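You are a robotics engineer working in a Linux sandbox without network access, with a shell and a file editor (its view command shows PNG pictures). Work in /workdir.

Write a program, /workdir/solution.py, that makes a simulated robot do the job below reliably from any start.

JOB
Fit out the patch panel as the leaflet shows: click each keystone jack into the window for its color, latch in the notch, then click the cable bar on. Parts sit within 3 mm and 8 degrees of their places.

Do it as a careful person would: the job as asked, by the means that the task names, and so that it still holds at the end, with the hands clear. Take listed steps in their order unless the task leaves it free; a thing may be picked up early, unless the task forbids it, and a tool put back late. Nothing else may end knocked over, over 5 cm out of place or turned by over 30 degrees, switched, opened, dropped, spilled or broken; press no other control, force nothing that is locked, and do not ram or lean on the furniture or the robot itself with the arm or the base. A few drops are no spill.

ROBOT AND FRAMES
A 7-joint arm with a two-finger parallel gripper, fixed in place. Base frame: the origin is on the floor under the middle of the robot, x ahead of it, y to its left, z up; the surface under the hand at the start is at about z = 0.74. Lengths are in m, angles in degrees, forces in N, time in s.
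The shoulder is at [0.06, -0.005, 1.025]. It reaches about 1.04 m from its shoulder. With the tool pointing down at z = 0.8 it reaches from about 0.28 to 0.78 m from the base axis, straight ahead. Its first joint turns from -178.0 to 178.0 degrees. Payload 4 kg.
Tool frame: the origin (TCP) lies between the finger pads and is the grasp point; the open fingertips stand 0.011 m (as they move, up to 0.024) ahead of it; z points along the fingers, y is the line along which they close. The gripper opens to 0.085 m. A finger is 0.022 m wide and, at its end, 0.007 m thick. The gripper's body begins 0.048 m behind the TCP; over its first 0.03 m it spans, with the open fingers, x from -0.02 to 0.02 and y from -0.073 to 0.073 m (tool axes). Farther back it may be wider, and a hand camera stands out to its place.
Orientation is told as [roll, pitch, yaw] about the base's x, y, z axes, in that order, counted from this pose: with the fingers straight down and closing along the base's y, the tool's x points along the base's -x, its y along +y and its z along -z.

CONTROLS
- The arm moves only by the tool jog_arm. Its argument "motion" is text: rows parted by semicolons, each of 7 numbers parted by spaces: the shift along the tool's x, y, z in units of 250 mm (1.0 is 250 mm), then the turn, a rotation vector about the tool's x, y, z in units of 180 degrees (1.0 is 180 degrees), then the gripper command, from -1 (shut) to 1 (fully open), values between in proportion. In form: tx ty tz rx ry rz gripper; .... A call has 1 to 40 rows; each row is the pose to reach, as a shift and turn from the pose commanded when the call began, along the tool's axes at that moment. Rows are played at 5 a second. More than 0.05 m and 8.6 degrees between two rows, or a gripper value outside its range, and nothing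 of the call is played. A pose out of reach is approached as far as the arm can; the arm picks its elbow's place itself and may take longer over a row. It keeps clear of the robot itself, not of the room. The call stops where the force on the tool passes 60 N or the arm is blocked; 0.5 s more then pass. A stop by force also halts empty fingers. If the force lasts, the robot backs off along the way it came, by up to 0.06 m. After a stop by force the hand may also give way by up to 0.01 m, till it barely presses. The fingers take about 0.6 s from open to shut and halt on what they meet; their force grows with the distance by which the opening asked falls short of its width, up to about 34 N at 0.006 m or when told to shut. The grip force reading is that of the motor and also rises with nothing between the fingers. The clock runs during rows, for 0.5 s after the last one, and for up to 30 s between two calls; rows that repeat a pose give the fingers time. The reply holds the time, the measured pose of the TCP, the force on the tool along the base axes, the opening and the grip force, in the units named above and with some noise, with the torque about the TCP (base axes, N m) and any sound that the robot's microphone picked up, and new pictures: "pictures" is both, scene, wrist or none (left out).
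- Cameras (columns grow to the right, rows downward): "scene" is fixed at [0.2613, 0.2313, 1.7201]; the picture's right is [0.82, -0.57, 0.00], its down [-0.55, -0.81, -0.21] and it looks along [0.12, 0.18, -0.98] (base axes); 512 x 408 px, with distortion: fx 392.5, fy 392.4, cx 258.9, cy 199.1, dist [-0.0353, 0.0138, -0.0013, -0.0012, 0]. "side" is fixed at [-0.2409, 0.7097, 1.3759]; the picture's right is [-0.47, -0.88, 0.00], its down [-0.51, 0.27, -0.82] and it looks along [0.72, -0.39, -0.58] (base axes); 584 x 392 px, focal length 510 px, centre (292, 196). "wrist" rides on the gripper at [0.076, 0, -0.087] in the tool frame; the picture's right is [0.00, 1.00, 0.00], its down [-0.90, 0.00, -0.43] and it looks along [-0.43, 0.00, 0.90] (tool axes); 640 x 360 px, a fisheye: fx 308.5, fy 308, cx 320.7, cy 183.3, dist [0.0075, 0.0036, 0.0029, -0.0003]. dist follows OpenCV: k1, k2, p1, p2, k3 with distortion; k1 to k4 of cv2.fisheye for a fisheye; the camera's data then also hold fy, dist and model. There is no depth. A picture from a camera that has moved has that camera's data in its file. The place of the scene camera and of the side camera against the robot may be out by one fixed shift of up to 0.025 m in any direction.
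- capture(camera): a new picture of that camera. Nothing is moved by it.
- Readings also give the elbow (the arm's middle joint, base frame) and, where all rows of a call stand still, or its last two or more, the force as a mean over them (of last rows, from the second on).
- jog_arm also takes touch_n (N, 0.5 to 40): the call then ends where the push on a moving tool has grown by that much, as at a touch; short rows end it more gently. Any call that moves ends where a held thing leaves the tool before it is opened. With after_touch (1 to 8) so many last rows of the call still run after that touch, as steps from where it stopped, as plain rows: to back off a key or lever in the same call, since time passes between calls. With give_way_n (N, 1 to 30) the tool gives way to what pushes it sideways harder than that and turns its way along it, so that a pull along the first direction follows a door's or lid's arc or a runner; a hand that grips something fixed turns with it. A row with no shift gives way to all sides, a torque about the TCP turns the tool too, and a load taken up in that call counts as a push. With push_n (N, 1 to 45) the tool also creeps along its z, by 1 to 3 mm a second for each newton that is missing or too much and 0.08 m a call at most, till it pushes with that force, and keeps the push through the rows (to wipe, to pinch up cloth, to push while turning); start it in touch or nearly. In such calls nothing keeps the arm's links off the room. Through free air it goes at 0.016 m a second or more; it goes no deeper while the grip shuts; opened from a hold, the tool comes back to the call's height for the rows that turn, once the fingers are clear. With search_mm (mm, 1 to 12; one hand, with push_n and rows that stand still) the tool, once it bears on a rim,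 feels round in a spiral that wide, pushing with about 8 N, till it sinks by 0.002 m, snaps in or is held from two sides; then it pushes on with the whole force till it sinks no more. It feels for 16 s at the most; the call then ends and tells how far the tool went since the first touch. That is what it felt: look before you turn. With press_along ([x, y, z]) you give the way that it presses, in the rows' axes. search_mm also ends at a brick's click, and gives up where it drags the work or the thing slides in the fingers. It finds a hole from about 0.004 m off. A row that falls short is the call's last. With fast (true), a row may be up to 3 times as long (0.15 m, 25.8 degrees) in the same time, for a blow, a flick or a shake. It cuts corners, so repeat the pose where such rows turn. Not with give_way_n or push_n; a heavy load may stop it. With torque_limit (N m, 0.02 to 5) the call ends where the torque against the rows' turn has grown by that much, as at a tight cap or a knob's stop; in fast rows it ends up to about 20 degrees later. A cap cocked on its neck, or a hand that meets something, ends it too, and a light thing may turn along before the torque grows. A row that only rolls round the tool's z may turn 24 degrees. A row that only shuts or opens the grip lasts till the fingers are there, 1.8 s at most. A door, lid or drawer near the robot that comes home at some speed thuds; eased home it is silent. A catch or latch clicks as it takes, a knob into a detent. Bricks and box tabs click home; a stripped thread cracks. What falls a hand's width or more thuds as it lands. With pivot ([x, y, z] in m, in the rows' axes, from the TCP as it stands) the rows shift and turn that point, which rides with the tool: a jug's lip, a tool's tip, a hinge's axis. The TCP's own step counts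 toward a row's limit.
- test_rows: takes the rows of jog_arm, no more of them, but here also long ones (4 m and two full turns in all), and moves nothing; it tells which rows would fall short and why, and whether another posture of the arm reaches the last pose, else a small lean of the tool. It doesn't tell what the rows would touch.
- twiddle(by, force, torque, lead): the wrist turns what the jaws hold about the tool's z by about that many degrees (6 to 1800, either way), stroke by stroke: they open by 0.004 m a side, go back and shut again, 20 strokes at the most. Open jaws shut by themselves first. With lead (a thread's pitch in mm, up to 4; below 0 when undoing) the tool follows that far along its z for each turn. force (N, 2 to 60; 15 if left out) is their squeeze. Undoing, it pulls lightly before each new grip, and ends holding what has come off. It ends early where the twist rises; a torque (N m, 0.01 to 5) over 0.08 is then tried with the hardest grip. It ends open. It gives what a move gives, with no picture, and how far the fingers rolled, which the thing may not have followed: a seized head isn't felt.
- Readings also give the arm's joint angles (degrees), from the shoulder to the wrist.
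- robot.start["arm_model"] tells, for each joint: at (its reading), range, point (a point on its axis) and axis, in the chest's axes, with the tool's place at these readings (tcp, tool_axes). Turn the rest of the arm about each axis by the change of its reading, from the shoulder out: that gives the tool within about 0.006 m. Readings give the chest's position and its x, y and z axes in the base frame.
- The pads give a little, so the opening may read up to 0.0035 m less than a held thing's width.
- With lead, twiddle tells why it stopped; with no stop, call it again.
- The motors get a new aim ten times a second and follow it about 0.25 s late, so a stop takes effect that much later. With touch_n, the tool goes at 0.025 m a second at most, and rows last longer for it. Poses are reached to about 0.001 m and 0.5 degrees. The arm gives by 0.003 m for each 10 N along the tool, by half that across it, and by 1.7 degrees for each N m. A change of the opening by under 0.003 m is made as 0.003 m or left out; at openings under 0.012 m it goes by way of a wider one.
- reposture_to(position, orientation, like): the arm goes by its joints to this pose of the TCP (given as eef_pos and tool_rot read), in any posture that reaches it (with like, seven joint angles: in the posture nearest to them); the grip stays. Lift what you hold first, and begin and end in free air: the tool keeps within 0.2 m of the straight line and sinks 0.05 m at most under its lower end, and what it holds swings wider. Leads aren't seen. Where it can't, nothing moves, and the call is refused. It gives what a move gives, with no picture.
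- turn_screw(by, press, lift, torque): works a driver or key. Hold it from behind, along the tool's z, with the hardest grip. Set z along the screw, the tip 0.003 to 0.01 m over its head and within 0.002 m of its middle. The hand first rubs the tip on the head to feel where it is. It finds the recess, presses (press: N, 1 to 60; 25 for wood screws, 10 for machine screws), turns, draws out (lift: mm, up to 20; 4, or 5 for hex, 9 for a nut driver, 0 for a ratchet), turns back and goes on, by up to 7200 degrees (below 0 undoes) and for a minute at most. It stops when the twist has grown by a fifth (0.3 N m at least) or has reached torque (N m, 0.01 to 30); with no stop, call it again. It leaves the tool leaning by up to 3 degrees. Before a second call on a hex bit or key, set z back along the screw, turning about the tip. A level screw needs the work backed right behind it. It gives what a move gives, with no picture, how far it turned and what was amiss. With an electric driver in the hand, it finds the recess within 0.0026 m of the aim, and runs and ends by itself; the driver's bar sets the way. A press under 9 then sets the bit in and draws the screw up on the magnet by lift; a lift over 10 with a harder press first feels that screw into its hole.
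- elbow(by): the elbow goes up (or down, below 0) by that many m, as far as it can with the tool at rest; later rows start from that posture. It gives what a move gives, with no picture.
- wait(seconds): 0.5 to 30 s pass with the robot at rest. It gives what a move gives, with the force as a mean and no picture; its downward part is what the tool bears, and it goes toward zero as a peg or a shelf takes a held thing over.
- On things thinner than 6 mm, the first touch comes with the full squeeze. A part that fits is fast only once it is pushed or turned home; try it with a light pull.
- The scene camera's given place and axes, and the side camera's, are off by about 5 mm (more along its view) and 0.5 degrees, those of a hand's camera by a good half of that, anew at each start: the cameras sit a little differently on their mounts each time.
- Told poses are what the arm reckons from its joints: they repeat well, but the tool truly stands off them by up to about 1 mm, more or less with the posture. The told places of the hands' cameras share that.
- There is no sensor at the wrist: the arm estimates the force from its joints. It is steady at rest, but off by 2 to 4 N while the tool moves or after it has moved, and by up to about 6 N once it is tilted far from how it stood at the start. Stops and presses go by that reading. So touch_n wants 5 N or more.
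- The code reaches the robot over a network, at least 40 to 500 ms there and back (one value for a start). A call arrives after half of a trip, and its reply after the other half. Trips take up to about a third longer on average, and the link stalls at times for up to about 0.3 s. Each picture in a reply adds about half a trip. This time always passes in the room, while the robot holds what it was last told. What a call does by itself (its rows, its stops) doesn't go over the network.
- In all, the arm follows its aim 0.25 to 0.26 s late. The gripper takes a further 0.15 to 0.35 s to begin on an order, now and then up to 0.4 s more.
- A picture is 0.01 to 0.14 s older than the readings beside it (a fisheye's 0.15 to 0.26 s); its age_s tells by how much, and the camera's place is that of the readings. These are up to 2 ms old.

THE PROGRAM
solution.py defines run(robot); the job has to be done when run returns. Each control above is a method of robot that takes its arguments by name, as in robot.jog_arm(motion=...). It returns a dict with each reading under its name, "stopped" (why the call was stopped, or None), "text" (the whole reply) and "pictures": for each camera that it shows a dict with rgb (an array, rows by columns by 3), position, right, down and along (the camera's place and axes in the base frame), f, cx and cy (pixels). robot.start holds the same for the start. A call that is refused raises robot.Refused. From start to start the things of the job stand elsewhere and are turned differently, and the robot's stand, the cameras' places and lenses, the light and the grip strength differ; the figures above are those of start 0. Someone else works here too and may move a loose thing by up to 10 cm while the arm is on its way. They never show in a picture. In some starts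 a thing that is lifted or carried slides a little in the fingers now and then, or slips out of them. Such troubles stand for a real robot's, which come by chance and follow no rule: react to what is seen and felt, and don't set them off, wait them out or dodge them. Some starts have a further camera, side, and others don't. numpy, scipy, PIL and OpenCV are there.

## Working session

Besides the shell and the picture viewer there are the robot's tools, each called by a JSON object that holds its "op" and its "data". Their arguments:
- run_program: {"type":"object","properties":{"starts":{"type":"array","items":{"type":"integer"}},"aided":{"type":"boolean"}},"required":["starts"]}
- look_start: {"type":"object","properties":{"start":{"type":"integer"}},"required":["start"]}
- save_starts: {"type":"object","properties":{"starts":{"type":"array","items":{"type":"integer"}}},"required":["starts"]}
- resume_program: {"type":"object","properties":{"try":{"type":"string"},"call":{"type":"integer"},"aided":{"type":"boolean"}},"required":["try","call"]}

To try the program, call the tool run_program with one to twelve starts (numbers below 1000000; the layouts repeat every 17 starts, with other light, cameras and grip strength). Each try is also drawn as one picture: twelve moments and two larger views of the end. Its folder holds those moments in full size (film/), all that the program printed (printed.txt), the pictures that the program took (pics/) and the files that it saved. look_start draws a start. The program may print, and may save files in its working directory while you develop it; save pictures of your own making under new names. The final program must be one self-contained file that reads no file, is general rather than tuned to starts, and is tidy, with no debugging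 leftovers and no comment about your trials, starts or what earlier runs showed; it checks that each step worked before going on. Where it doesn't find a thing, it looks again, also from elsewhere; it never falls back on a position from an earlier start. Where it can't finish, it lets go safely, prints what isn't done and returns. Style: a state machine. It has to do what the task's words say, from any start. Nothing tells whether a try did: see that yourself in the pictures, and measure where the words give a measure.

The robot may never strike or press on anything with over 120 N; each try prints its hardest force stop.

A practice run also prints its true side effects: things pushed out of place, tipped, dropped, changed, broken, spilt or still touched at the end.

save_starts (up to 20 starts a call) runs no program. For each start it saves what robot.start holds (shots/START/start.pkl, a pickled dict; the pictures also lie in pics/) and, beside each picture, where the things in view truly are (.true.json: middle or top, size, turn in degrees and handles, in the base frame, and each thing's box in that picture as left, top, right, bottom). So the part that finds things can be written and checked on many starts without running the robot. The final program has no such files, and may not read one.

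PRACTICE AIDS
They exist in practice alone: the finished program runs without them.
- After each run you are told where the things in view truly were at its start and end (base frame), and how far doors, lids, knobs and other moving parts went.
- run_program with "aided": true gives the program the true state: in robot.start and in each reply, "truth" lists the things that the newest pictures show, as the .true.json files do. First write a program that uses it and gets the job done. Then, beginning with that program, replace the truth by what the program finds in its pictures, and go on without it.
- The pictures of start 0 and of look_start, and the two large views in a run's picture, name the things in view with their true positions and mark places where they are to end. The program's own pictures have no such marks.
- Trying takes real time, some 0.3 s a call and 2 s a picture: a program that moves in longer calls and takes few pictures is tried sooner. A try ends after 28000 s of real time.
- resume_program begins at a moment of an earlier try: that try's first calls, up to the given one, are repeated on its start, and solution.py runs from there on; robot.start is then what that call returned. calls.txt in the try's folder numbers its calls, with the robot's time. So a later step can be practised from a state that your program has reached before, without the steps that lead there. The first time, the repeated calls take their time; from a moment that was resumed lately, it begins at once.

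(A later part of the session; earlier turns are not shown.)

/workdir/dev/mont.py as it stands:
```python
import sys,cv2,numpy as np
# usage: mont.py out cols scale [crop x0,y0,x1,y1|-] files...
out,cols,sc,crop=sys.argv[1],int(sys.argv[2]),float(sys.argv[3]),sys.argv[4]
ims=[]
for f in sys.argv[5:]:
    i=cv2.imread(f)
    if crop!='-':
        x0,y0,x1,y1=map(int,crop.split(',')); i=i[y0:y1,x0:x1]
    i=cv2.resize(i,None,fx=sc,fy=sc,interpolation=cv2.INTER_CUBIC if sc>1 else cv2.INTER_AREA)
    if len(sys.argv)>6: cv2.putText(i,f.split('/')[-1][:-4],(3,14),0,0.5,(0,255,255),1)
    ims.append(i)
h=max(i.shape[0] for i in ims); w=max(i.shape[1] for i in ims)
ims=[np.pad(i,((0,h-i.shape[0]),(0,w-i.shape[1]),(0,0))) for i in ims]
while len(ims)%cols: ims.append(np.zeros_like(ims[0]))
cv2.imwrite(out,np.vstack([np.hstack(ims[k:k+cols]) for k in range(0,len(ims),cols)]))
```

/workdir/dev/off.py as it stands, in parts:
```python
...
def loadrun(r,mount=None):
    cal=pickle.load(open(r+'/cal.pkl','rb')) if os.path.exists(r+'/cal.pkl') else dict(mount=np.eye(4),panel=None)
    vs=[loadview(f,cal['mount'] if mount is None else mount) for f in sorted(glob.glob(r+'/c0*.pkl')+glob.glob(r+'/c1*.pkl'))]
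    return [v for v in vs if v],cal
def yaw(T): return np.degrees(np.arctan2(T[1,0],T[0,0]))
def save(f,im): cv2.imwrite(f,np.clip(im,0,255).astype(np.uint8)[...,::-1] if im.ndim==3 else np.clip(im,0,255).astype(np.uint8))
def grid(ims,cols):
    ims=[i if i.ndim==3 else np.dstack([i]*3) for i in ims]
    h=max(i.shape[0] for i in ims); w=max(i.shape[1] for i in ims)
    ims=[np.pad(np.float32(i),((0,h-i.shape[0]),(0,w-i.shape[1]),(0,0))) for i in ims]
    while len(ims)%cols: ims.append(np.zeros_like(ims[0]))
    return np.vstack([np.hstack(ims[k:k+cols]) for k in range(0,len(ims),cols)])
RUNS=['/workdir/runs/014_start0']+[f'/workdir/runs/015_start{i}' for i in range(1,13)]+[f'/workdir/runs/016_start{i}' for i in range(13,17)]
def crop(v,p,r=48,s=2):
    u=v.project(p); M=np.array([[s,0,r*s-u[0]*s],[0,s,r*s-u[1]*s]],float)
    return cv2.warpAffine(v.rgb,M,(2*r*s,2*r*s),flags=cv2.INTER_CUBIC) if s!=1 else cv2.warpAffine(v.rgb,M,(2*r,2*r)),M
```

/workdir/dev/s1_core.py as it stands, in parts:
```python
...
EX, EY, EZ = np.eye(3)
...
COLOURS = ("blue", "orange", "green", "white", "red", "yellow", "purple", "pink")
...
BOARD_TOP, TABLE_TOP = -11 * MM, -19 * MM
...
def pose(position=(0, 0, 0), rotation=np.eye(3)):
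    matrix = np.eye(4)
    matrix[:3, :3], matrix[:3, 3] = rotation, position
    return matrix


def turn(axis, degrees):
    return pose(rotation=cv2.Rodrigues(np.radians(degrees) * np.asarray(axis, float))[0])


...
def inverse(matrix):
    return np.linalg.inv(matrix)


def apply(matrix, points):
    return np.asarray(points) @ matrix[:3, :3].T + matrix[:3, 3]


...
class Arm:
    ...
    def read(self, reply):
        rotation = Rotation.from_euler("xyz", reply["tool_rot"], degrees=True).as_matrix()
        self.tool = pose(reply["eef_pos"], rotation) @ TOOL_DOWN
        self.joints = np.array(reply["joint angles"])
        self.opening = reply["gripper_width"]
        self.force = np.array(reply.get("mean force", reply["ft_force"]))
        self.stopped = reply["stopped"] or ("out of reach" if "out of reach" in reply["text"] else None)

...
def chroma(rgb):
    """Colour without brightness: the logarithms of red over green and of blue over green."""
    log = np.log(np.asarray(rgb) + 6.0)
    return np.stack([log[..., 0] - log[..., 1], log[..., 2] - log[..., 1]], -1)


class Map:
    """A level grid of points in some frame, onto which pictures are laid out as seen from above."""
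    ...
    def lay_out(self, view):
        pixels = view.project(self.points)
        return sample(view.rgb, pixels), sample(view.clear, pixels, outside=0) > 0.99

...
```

View /tmp/m.png

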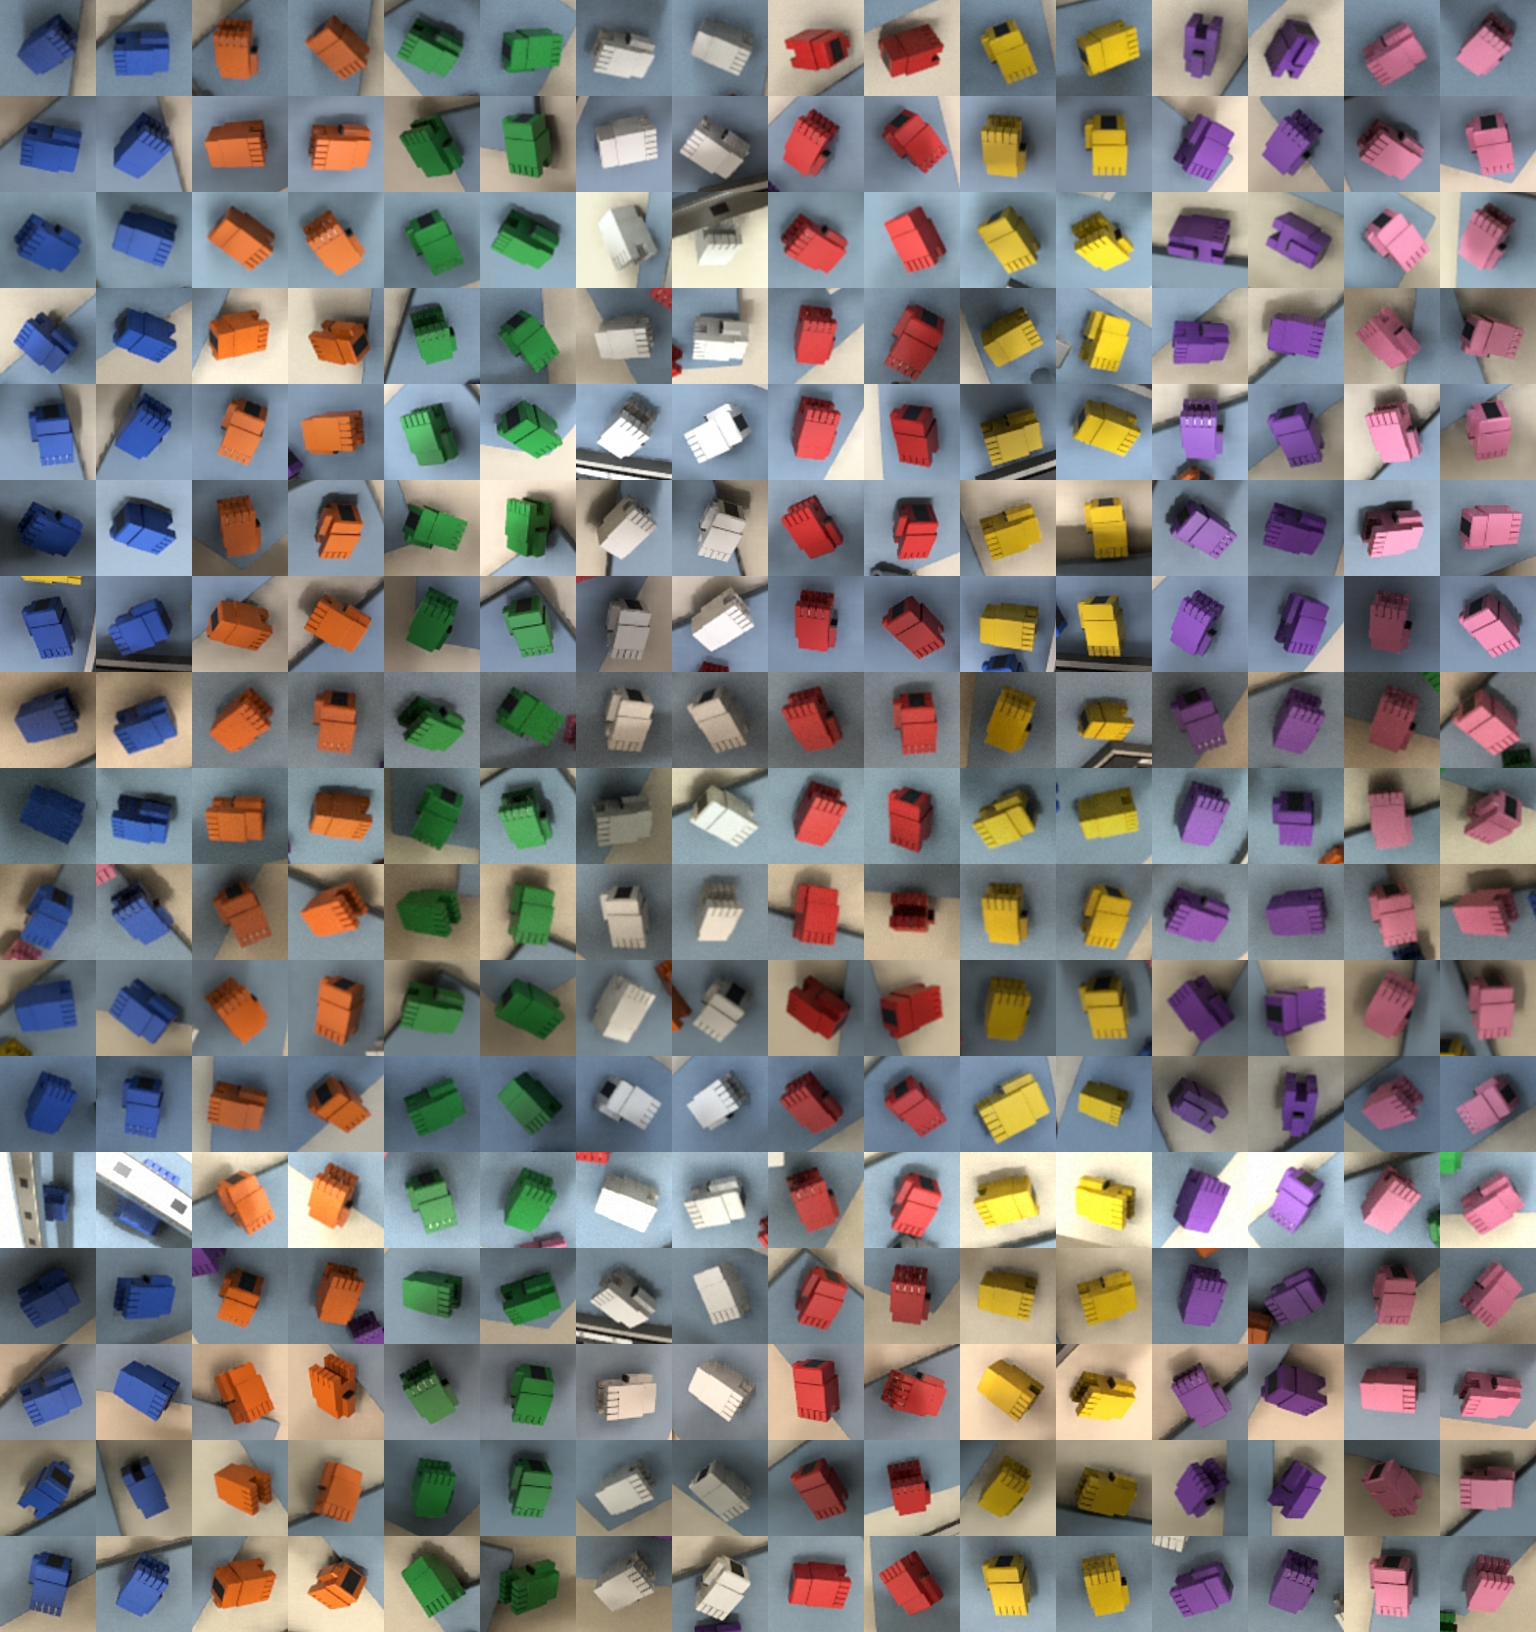

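```bash
cd /workdir; cat > /tmp/t.py <<'E'
exec(open('/workdir/dev/off.py').read())
def ch(rgb):
    rgb=np.asarray(rgb,float); return (rgb/rgb.sum(-1,keepdims=True))
S={c:[] for c in COLOURS+('table','board')}
for r in RUNS:
    vs,cal=loadrun(r); P=cal['panel']
    bs=[];ts=[]
    for v in vs[:3]:
        g=Map(P,(-.29,.29),(-.13,.1),BOARD_TOP,.005); rgb,seen=g.lay_out(v); bs.append(np.median(rgb[seen],0))
        g=Map(P,(-.29,.29),(-.19,-.15),TABLE_TOP,.005); rgb,seen=g.lay_out(v); ts.append(np.median(rgb[seen],0))
    b=np.median(bs,0); t=np.nanmedian(ts,0)
    print(r[-7:],'board',np.round(b),np.round(chroma(np.array(bs)),2).tolist(),'table',np.round(t),np.round(chroma(t)-chroma(b),2))
    gain=np.array([105,130,155])/b; gain/=gain.mean()
    for v in vs:
        if v.tag in COLOURS:
            im=crop(v,np.array(v.truth[v.tag+' keystone']['centre']),9,1)[0]
            S[v.tag].append(np.median(im.reshape(-1,3),0)*gain)
    S['table'].append(t*gain); S['board'].append(b*gain)
for c in S:
    a=np.array(S[c]); k=chroma(a); print(c,np.round(np.median(a,0)),np.round(np.percentile(k,[2,50,98],axis=0),2).T.tolist(),np.round(np.percentile(ch(a)[:,[0,2]],[2,50,98],axis=0),2).T.tolist())
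E
python /tmp/t.py
```

```text
_start0 board [123. 141. 156.] [[-0.14000000059604645, 0.10000000149011612], [-0.15000000596046448, 0.10000000149011612], [-0.14000000059604645, 0.10000000149011612]] table [184. 174. 154.] [ 0.19 -0.21]
_start1 board [139. 153. 170.] [[-0.10000000149011612, 0.10000000149011612], [-0.09000000357627869, 0.10000000149011612], [-0.10000000149011612, 0.10999999940395355]] table [207. 191. 171.] [ 0.17 -0.21]
_start2 board [157. 182. 198.] [[-0.12999999523162842, 0.07999999821186066], [-0.12999999523162842, 0.07999999821186066], [-0.14000000059604645, 0.07999999821186066]] table [227. 219. 194.] [ 0.18 -0.2 ]
_start3 board [133. 153. 169.] [[-0.12999999523162842, 0.10000000149011612], [-0.14000000059604645, 0.10000000149011612], [-0.14000000059604645, 0.10999999940395355]] table [212. 201. 181.] [ 0.19 -0.2 ]
_start4 board [146. 166. 189.] [[-0.12999999523162842, 0.11999999731779099], [-0.11999999731779099, 0.10999999940395355], [-0.12999999523162842, 0.11999999731779099]] table [210. 200. 183.] [ 0.17 -0.21]
_start5 board [146. 162. 179.] [[-0.10000000149011612, 0.09000000357627869], [-0.09000000357627869, 0.09000000357627869], [-0.10000000149011612, 0.10000000149011612]] table [208. 193. 172.] [ 0.17 -0.21]
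_start6 board [129. 146. 167.] [[-0.11999999731779099, 0.12999999523162842], [-0.10999999940395355, 0.14000000059604645], [-0.12999999523162842, 0.12999999523162842]] table [194. 180. 166.] [ 0.19 -0.21]
_start7 board [128. 136. 139.] [[-0.05000000074505806, 0.029999999329447746], [-0.05999999865889549, 0.029999999329447746], [-0.05999999865889549, 0.019999999552965164]] table [182. 159. 131.] [ 0.19 -0.21]
_start8 board [145. 166. 175.] [[-0.12999999523162842, 0.05000000074505806], [-0.12999999523162842, 0.05000000074505806], [-0.12999999523162842, 0.05000000074505806]] table [212. 206. 174.] [ 0.16 -0.21]
_start9 board [139. 153. 159.] [[-0.09000000357627869, 0.029999999329447746], [-0.07999999821186066, 0.03999999910593033], [-0.09000000357627869, 0.03999999910593033]] table [215. 194. 161.] [ 0.2  -0.21]
start10 board [123. 139. 146.] [[-0.10000000149011612, 0.05000000074505806], [-0.10000000149011612, 0.05000000074505806], [-0.10999999940395355, 0.05999999865889549]] table [194. 180. 153.] [ 0.18 -0.21]
start11 board [110. 131. 152.] [[-0.1599999964237213, 0.14000000059604645], [-0.1599999964237213, 0.14000000059604645], [-0.17000000178813934, 0.14000000059604645]] table [173. 169. 156.] [ 0.19 -0.22]
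start12 board [193. 219. 237.] [[-0.11999999731779099, 0.07000000029802322], [-0.11999999731779099, 0.07000000029802322], [-0.12999999523162842, 0.07999999821186066]] table [254. 253. 243.] [ 0.13 -0.11]
start13 board [130. 145. 155.] [[-0.10000000149011612, 0.07000000029802322], [-0.10000000149011612, 0.05000000074505806], [-0.10999999940395355, 0.05999999865889549]] table [198. 183. 157.] [ 0.18 -0.21]
start14 board [143. 150. 157.] [[-0.03999999910593033, 0.03999999910593033], [-0.03999999910593033, 0.03999999910593033], [-0.05000000074505806, 0.03999999910593033]] table [208. 181. 152.] [ 0.18 -0.21]
start15 board [121. 139. 148.] [[-0.12999999523162842, 0.05999999865889549], [-0.12999999523162842, 0.05999999865889549], [-0.14000000059604645, 0.05999999865889549]] table [179. 169. 145.] [ 0.19 -0.21]
start16 board [145. 161. 169.] [[-0.09000000357627869, 0.05000000074505806], [-0.09000000357627869, 0.03999999910593033], [-0.10000000149011612, 0.05000000074505806]] table [222. 204. 172.] [ 0.18 -0.21]
blue [ 42.  70. 148.] [[-0.6, -0.47, -0.23], [0.52, 0.68, 0.76]] [[0.14, 0.16, 0.21], [0.51, 0.57, 0.6]]
orange [172.  94.  46.] [[0.41, 0.57, 0.65], [-0.98, -0.65, -0.4]] [[0.49, 0.55, 0.59], [0.1, 0.15, 0.2]]
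green [ 44. 116.  66.] [[-1.09, -0.9, -0.57], [-0.7, -0.6, -0.37]] [[0.17, 0.2, 0.25], [0.25, 0.28, 0.31]]
white [175. 185. 193.] [[-0.1, -0.06, -0.03], [-0.0, 0.03, 0.09]] [[0.3, 0.32, 0.33], [0.34, 0.35, 0.36]]
red [156.  57.  61.] [[0.68, 0.94, 1.3], [-0.04, 0.04, 0.08]] [[0.5, 0.57, 0.68], [0.16, 0.22, 0.25]]
yellow [180. 164.  44.] [[-0.08, 0.09, 0.15], [-1.83, -1.26, -0.89]] [[0.41, 0.47, 0.51], [0.05, 0.11, 0.16]]
purple [ 96.  64. 143.] [[0.19, 0.36, 0.47], [0.52, 0.74, 0.89]] [[0.31, 0.32, 0.33], [0.44, 0.47, 0.5]]
pink [176. 112. 148.] [[0.34, 0.43, 0.52], [0.22, 0.27, 0.3]] [[0.38, 0.4, 0.43], [0.32, 0.34, 0.35]]
table [187. 191. 183.] [[-0.07, -0.03, -0.01], [-0.05, -0.04, 0.03]] [[0.32, 0.33, 0.34], [0.32, 0.33, 0.35]]
board [122. 151. 180.] [[-0.21, -0.2, -0.2], [0.17, 0.17, 0.17]] [[0.27, 0.27, 0.27], [0.4, 0.4, 0.4]]
```

```bash
cd /workdir; cat > /tmp/t.py <<'E'
exec(open('/workdir/dev/off.py').read())
ims=[]
for r,cs in ((1,('pink','orange','yellow')),(4,('pink','yellow','white')),(14,('yellow','white')),(0,('purple',))):
    vs,cal=loadrun(RUNS[r])
    for c in cs:
        for v in [v for v in vs if v.tag==c]:
            ims.append(crop(v,np.array(v.truth[c+' keystone']['centre']),38,3)[0])
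save('/tmp/m.png',grid(ims[:27],7))
ims=[]
for r in (0,2,4,6,7,12,13,15):
    vs,cal=loadrun(RUNS[r])
    w=[v for v in vs if v.tag=='bar']
    ims+=[w[0].rgb[:300,60:580],w[1].rgb[:300,60:580],w[4].rgb[:300,60:580]]
save('/tmp/m2.png',cv2.resize(grid(ims,4),None,fx=.8,fy=.8,interpolation=cv2.INTER_AREA))
E
python /tmp/t.py
```

```text
(no output)
```

View /tmp/m.png

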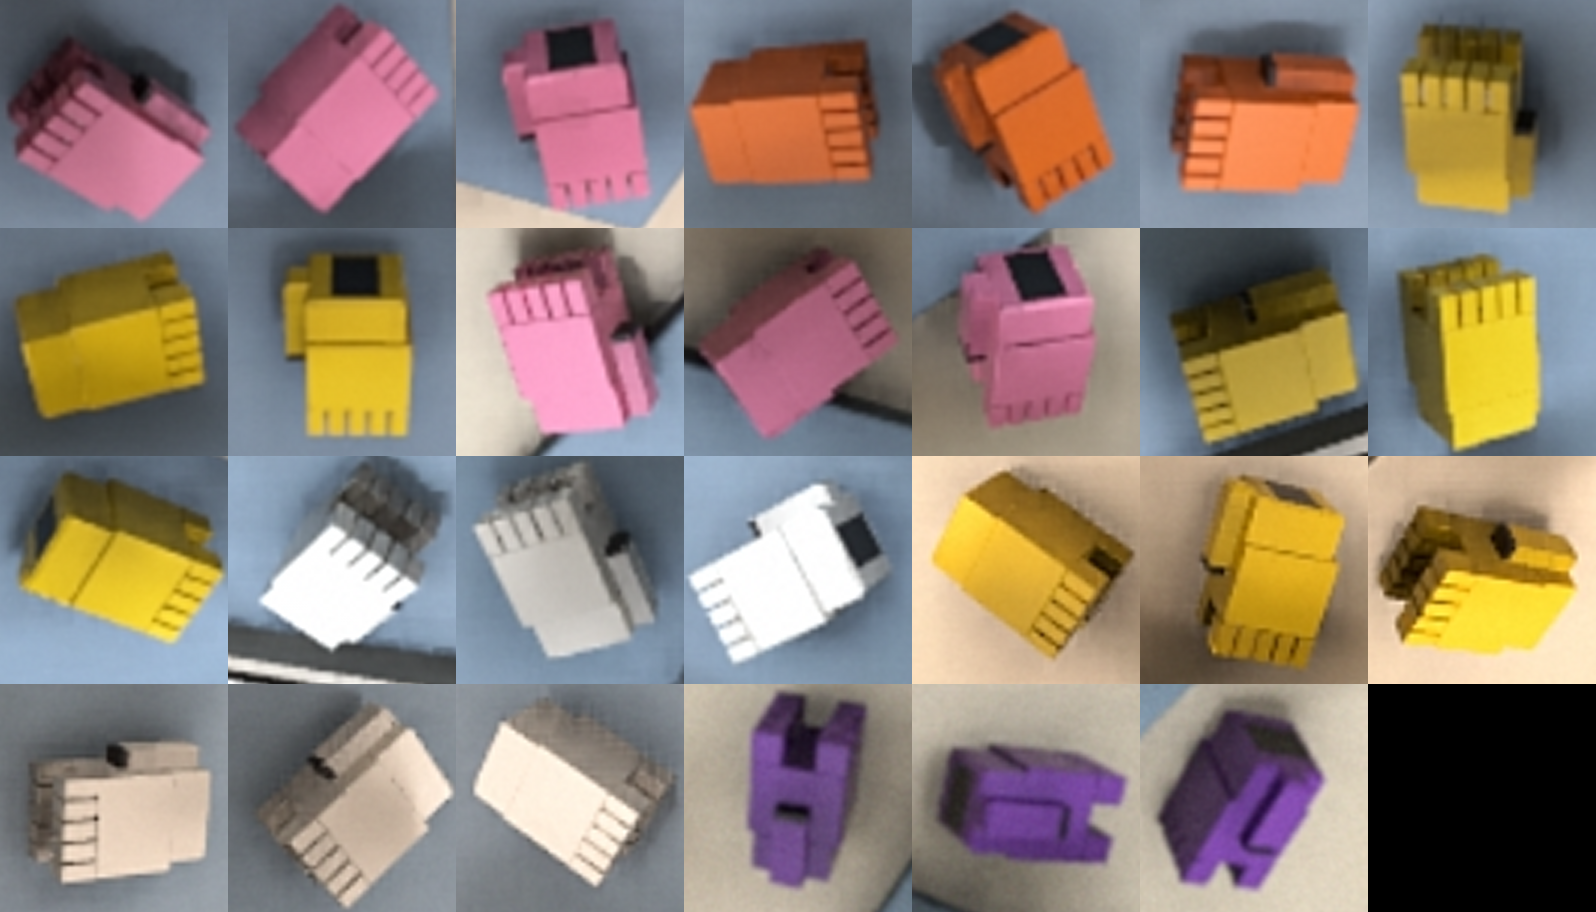

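View /tmp/m2.png

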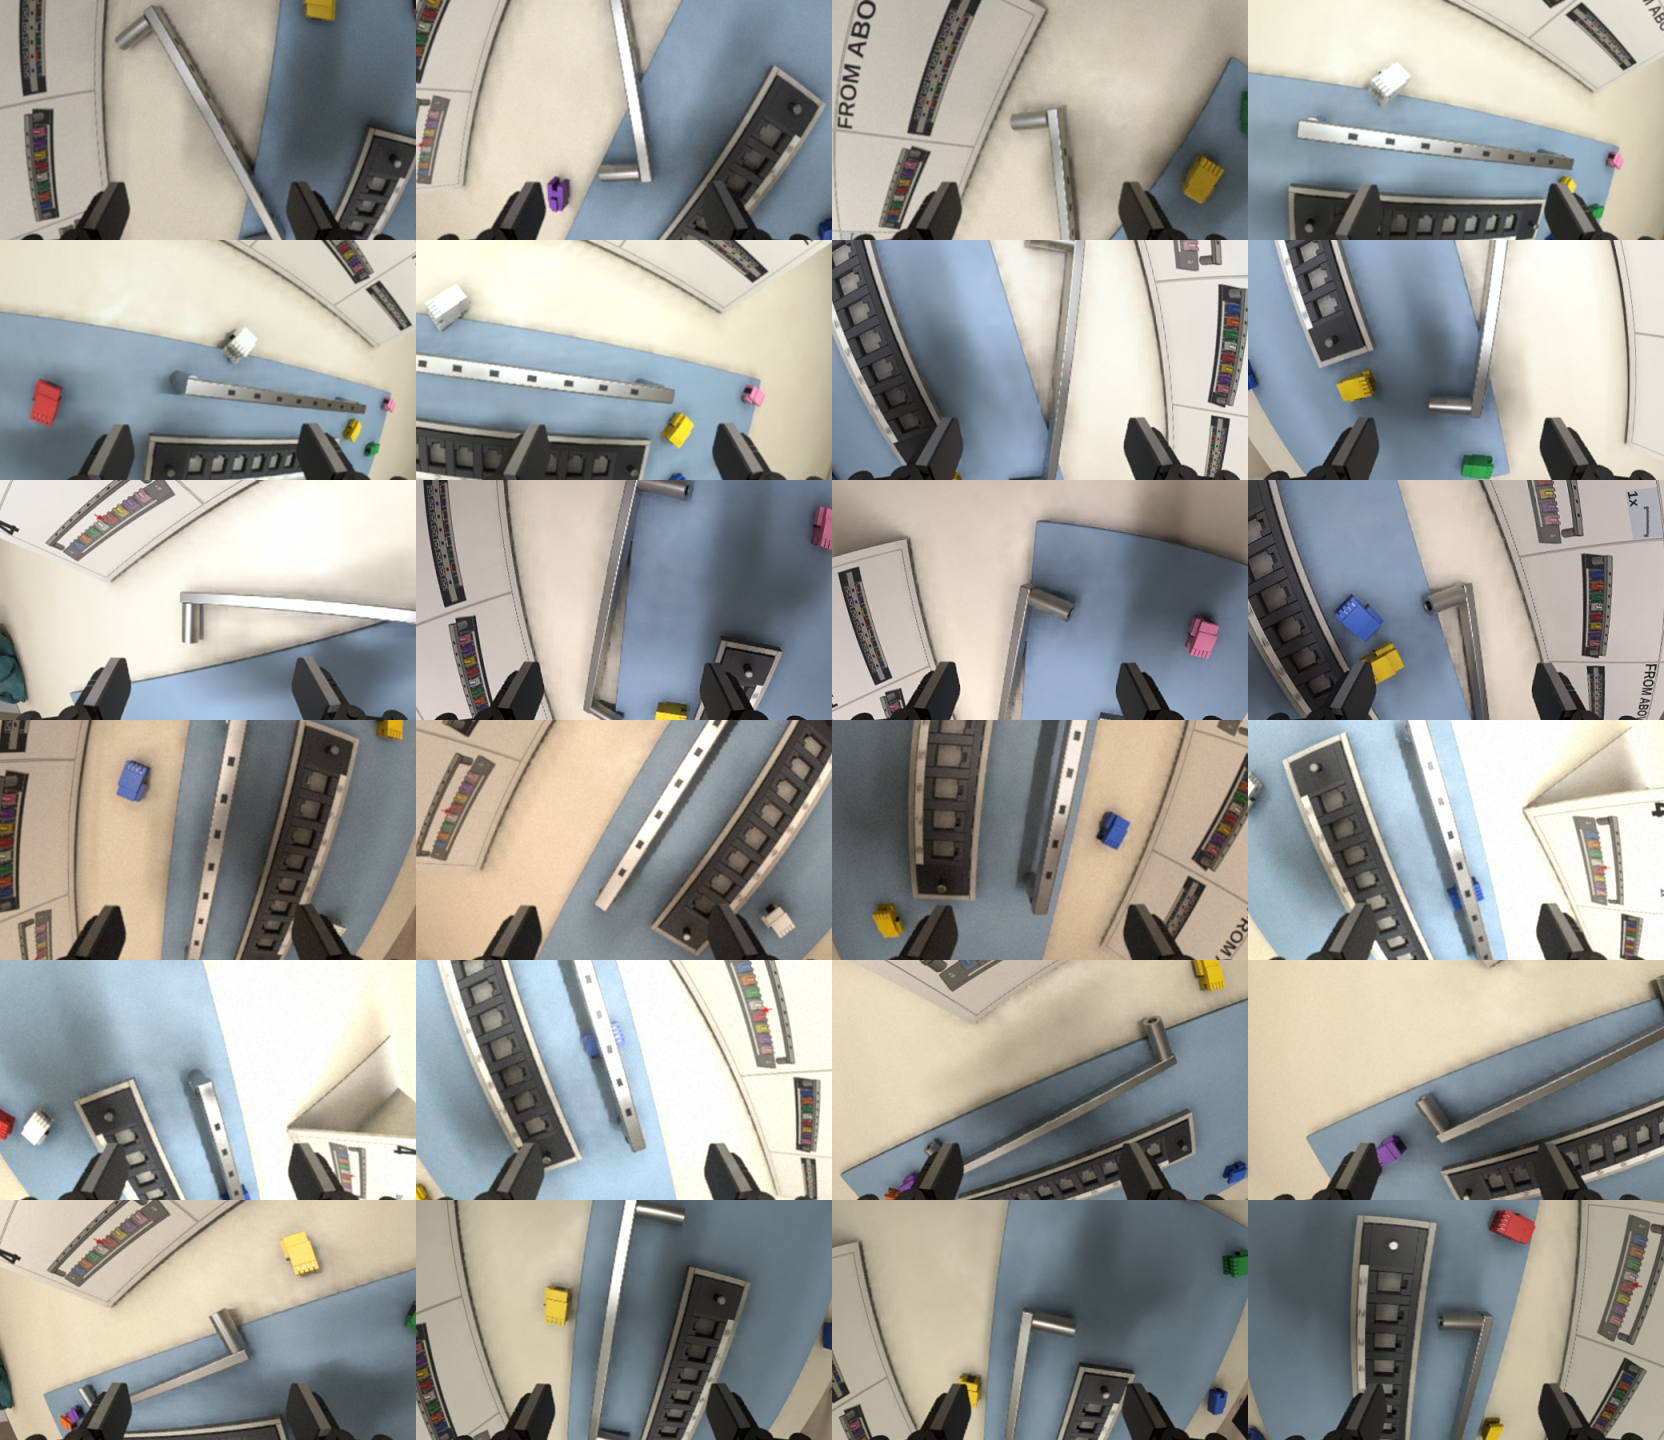

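```bash
cd /workdir; cat > /tmp/t.py <<'E'
exec(open('/workdir/dev/off.py').read())
ims=[]
for r in RUNS:
    vs,cal=loadrun(r); P=cal['panel']
    L=[v.truth['panel leaflet'] for v in vs if 'panel leaflet' in v.truth]
    l=L[0]; T=inverse(P)@pose(l['centre'])@turn(EZ,l['yaw']); s=l['size']
    print(r[-7:],s,l['tilt'],np.round(T[:3,3],3),round(yaw(T)),np.round(apply(T,[(-s[0]/2,-s[1]/2,0),(s[0]/2,-s[1]/2,0)])[:,:2],3).tolist())
    g=Map(P,(-.45,.45),(-.25,.35),-.004,.0025); acc=0;n=0
    for v in vs[:3]:
        rgb,seen=g.lay_out(v); acc=acc+rgb*seen[...,None]; n=n+seen
    ims.append((acc/np.maximum(n,1)[...,None])[::-1])
save('/tmp/m.png',grid(ims,4))
E
python /tmp/t.py; python dev/mont.py /tmp/m2.png 3 1 - shots/7/pics/*side.png shots/12/pics/*side.png shots/3/pics/*side.png
```

```text
_start0 [0.42, 0.193, 0.265] 0 [0.059 0.357 0.114] -2 [[-0.155, 0.27], [0.265, 0.252]]
_start1 [0.42, 0.193, 0.265] 0 [0.137 0.372 0.114] 12 [[-0.049, 0.234], [0.362, 0.321]]
_start2 [0.42, 0.193, 0.265] 0 [0.01  0.297 0.114] -8 [[-0.211, 0.231], [0.205, 0.172]]
_start3 [0.42, 0.193, 0.265] 0 [0.076 0.383 0.114] -14 [[-0.152, 0.34], [0.256, 0.239]]
_start4 [0.42, 0.193, 0.265] 0 [0.098 0.339 0.115] 4 [[-0.104, 0.228], [0.314, 0.257]]
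_start5 [0.42, 0.193, 0.265] 0 [0.003 0.37  0.114] 8 [[-0.191, 0.246], [0.225, 0.304]]
_start6 [0.42, 0.193, 0.265] 0 [0.057 0.302 0.114] 10 [[-0.133, 0.171], [0.281, 0.244]]
_start7 [0.42, 0.193, 0.265] 0 [0.013 0.298 0.114] -5 [[-0.205, 0.221], [0.214, 0.184]]
_start8 [0.42, 0.193, 0.265] 0 [0.117 0.283 0.115] -3 [[-0.098, 0.198], [0.322, 0.176]]
_start9 [0.42, 0.193, 0.265] 0 [-0.055  0.376  0.113] -9 [[-0.277, 0.314], [0.137, 0.248]]
start10 [0.42, 0.193, 0.265] 0 [0.075 0.379 0.115] 9 [[-0.117, 0.25], [0.298, 0.316]]
start11 [0.42, 0.193, 0.265] 0 [0.13  0.368 0.114] -12 [[-0.095, 0.317], [0.316, 0.231]]
start12 [0.42, 0.193, 0.265] 0 [0.14  0.317 0.114] 20 [[-0.024, 0.155], [0.37, 0.298]]
start13 [0.42, 0.193, 0.265] 0 [0.171 0.304 0.115] 9 [[-0.021, 0.176], [0.394, 0.242]]
start14 [0.42, 0.193, 0.265] 0 [0.138 0.355 0.114] 7 [[-0.058, 0.233], [0.358, 0.285]]
start15 [0.42, 0.193, 0.265] 0 [-0.01   0.297  0.114] 13 [[-0.193, 0.156], [0.216, 0.249]]
start16 [0.42, 0.193, 0.265] 0 [0.145 0.357 0.115] 3 [[-0.06, 0.25], [0.359, 0.271]]
```

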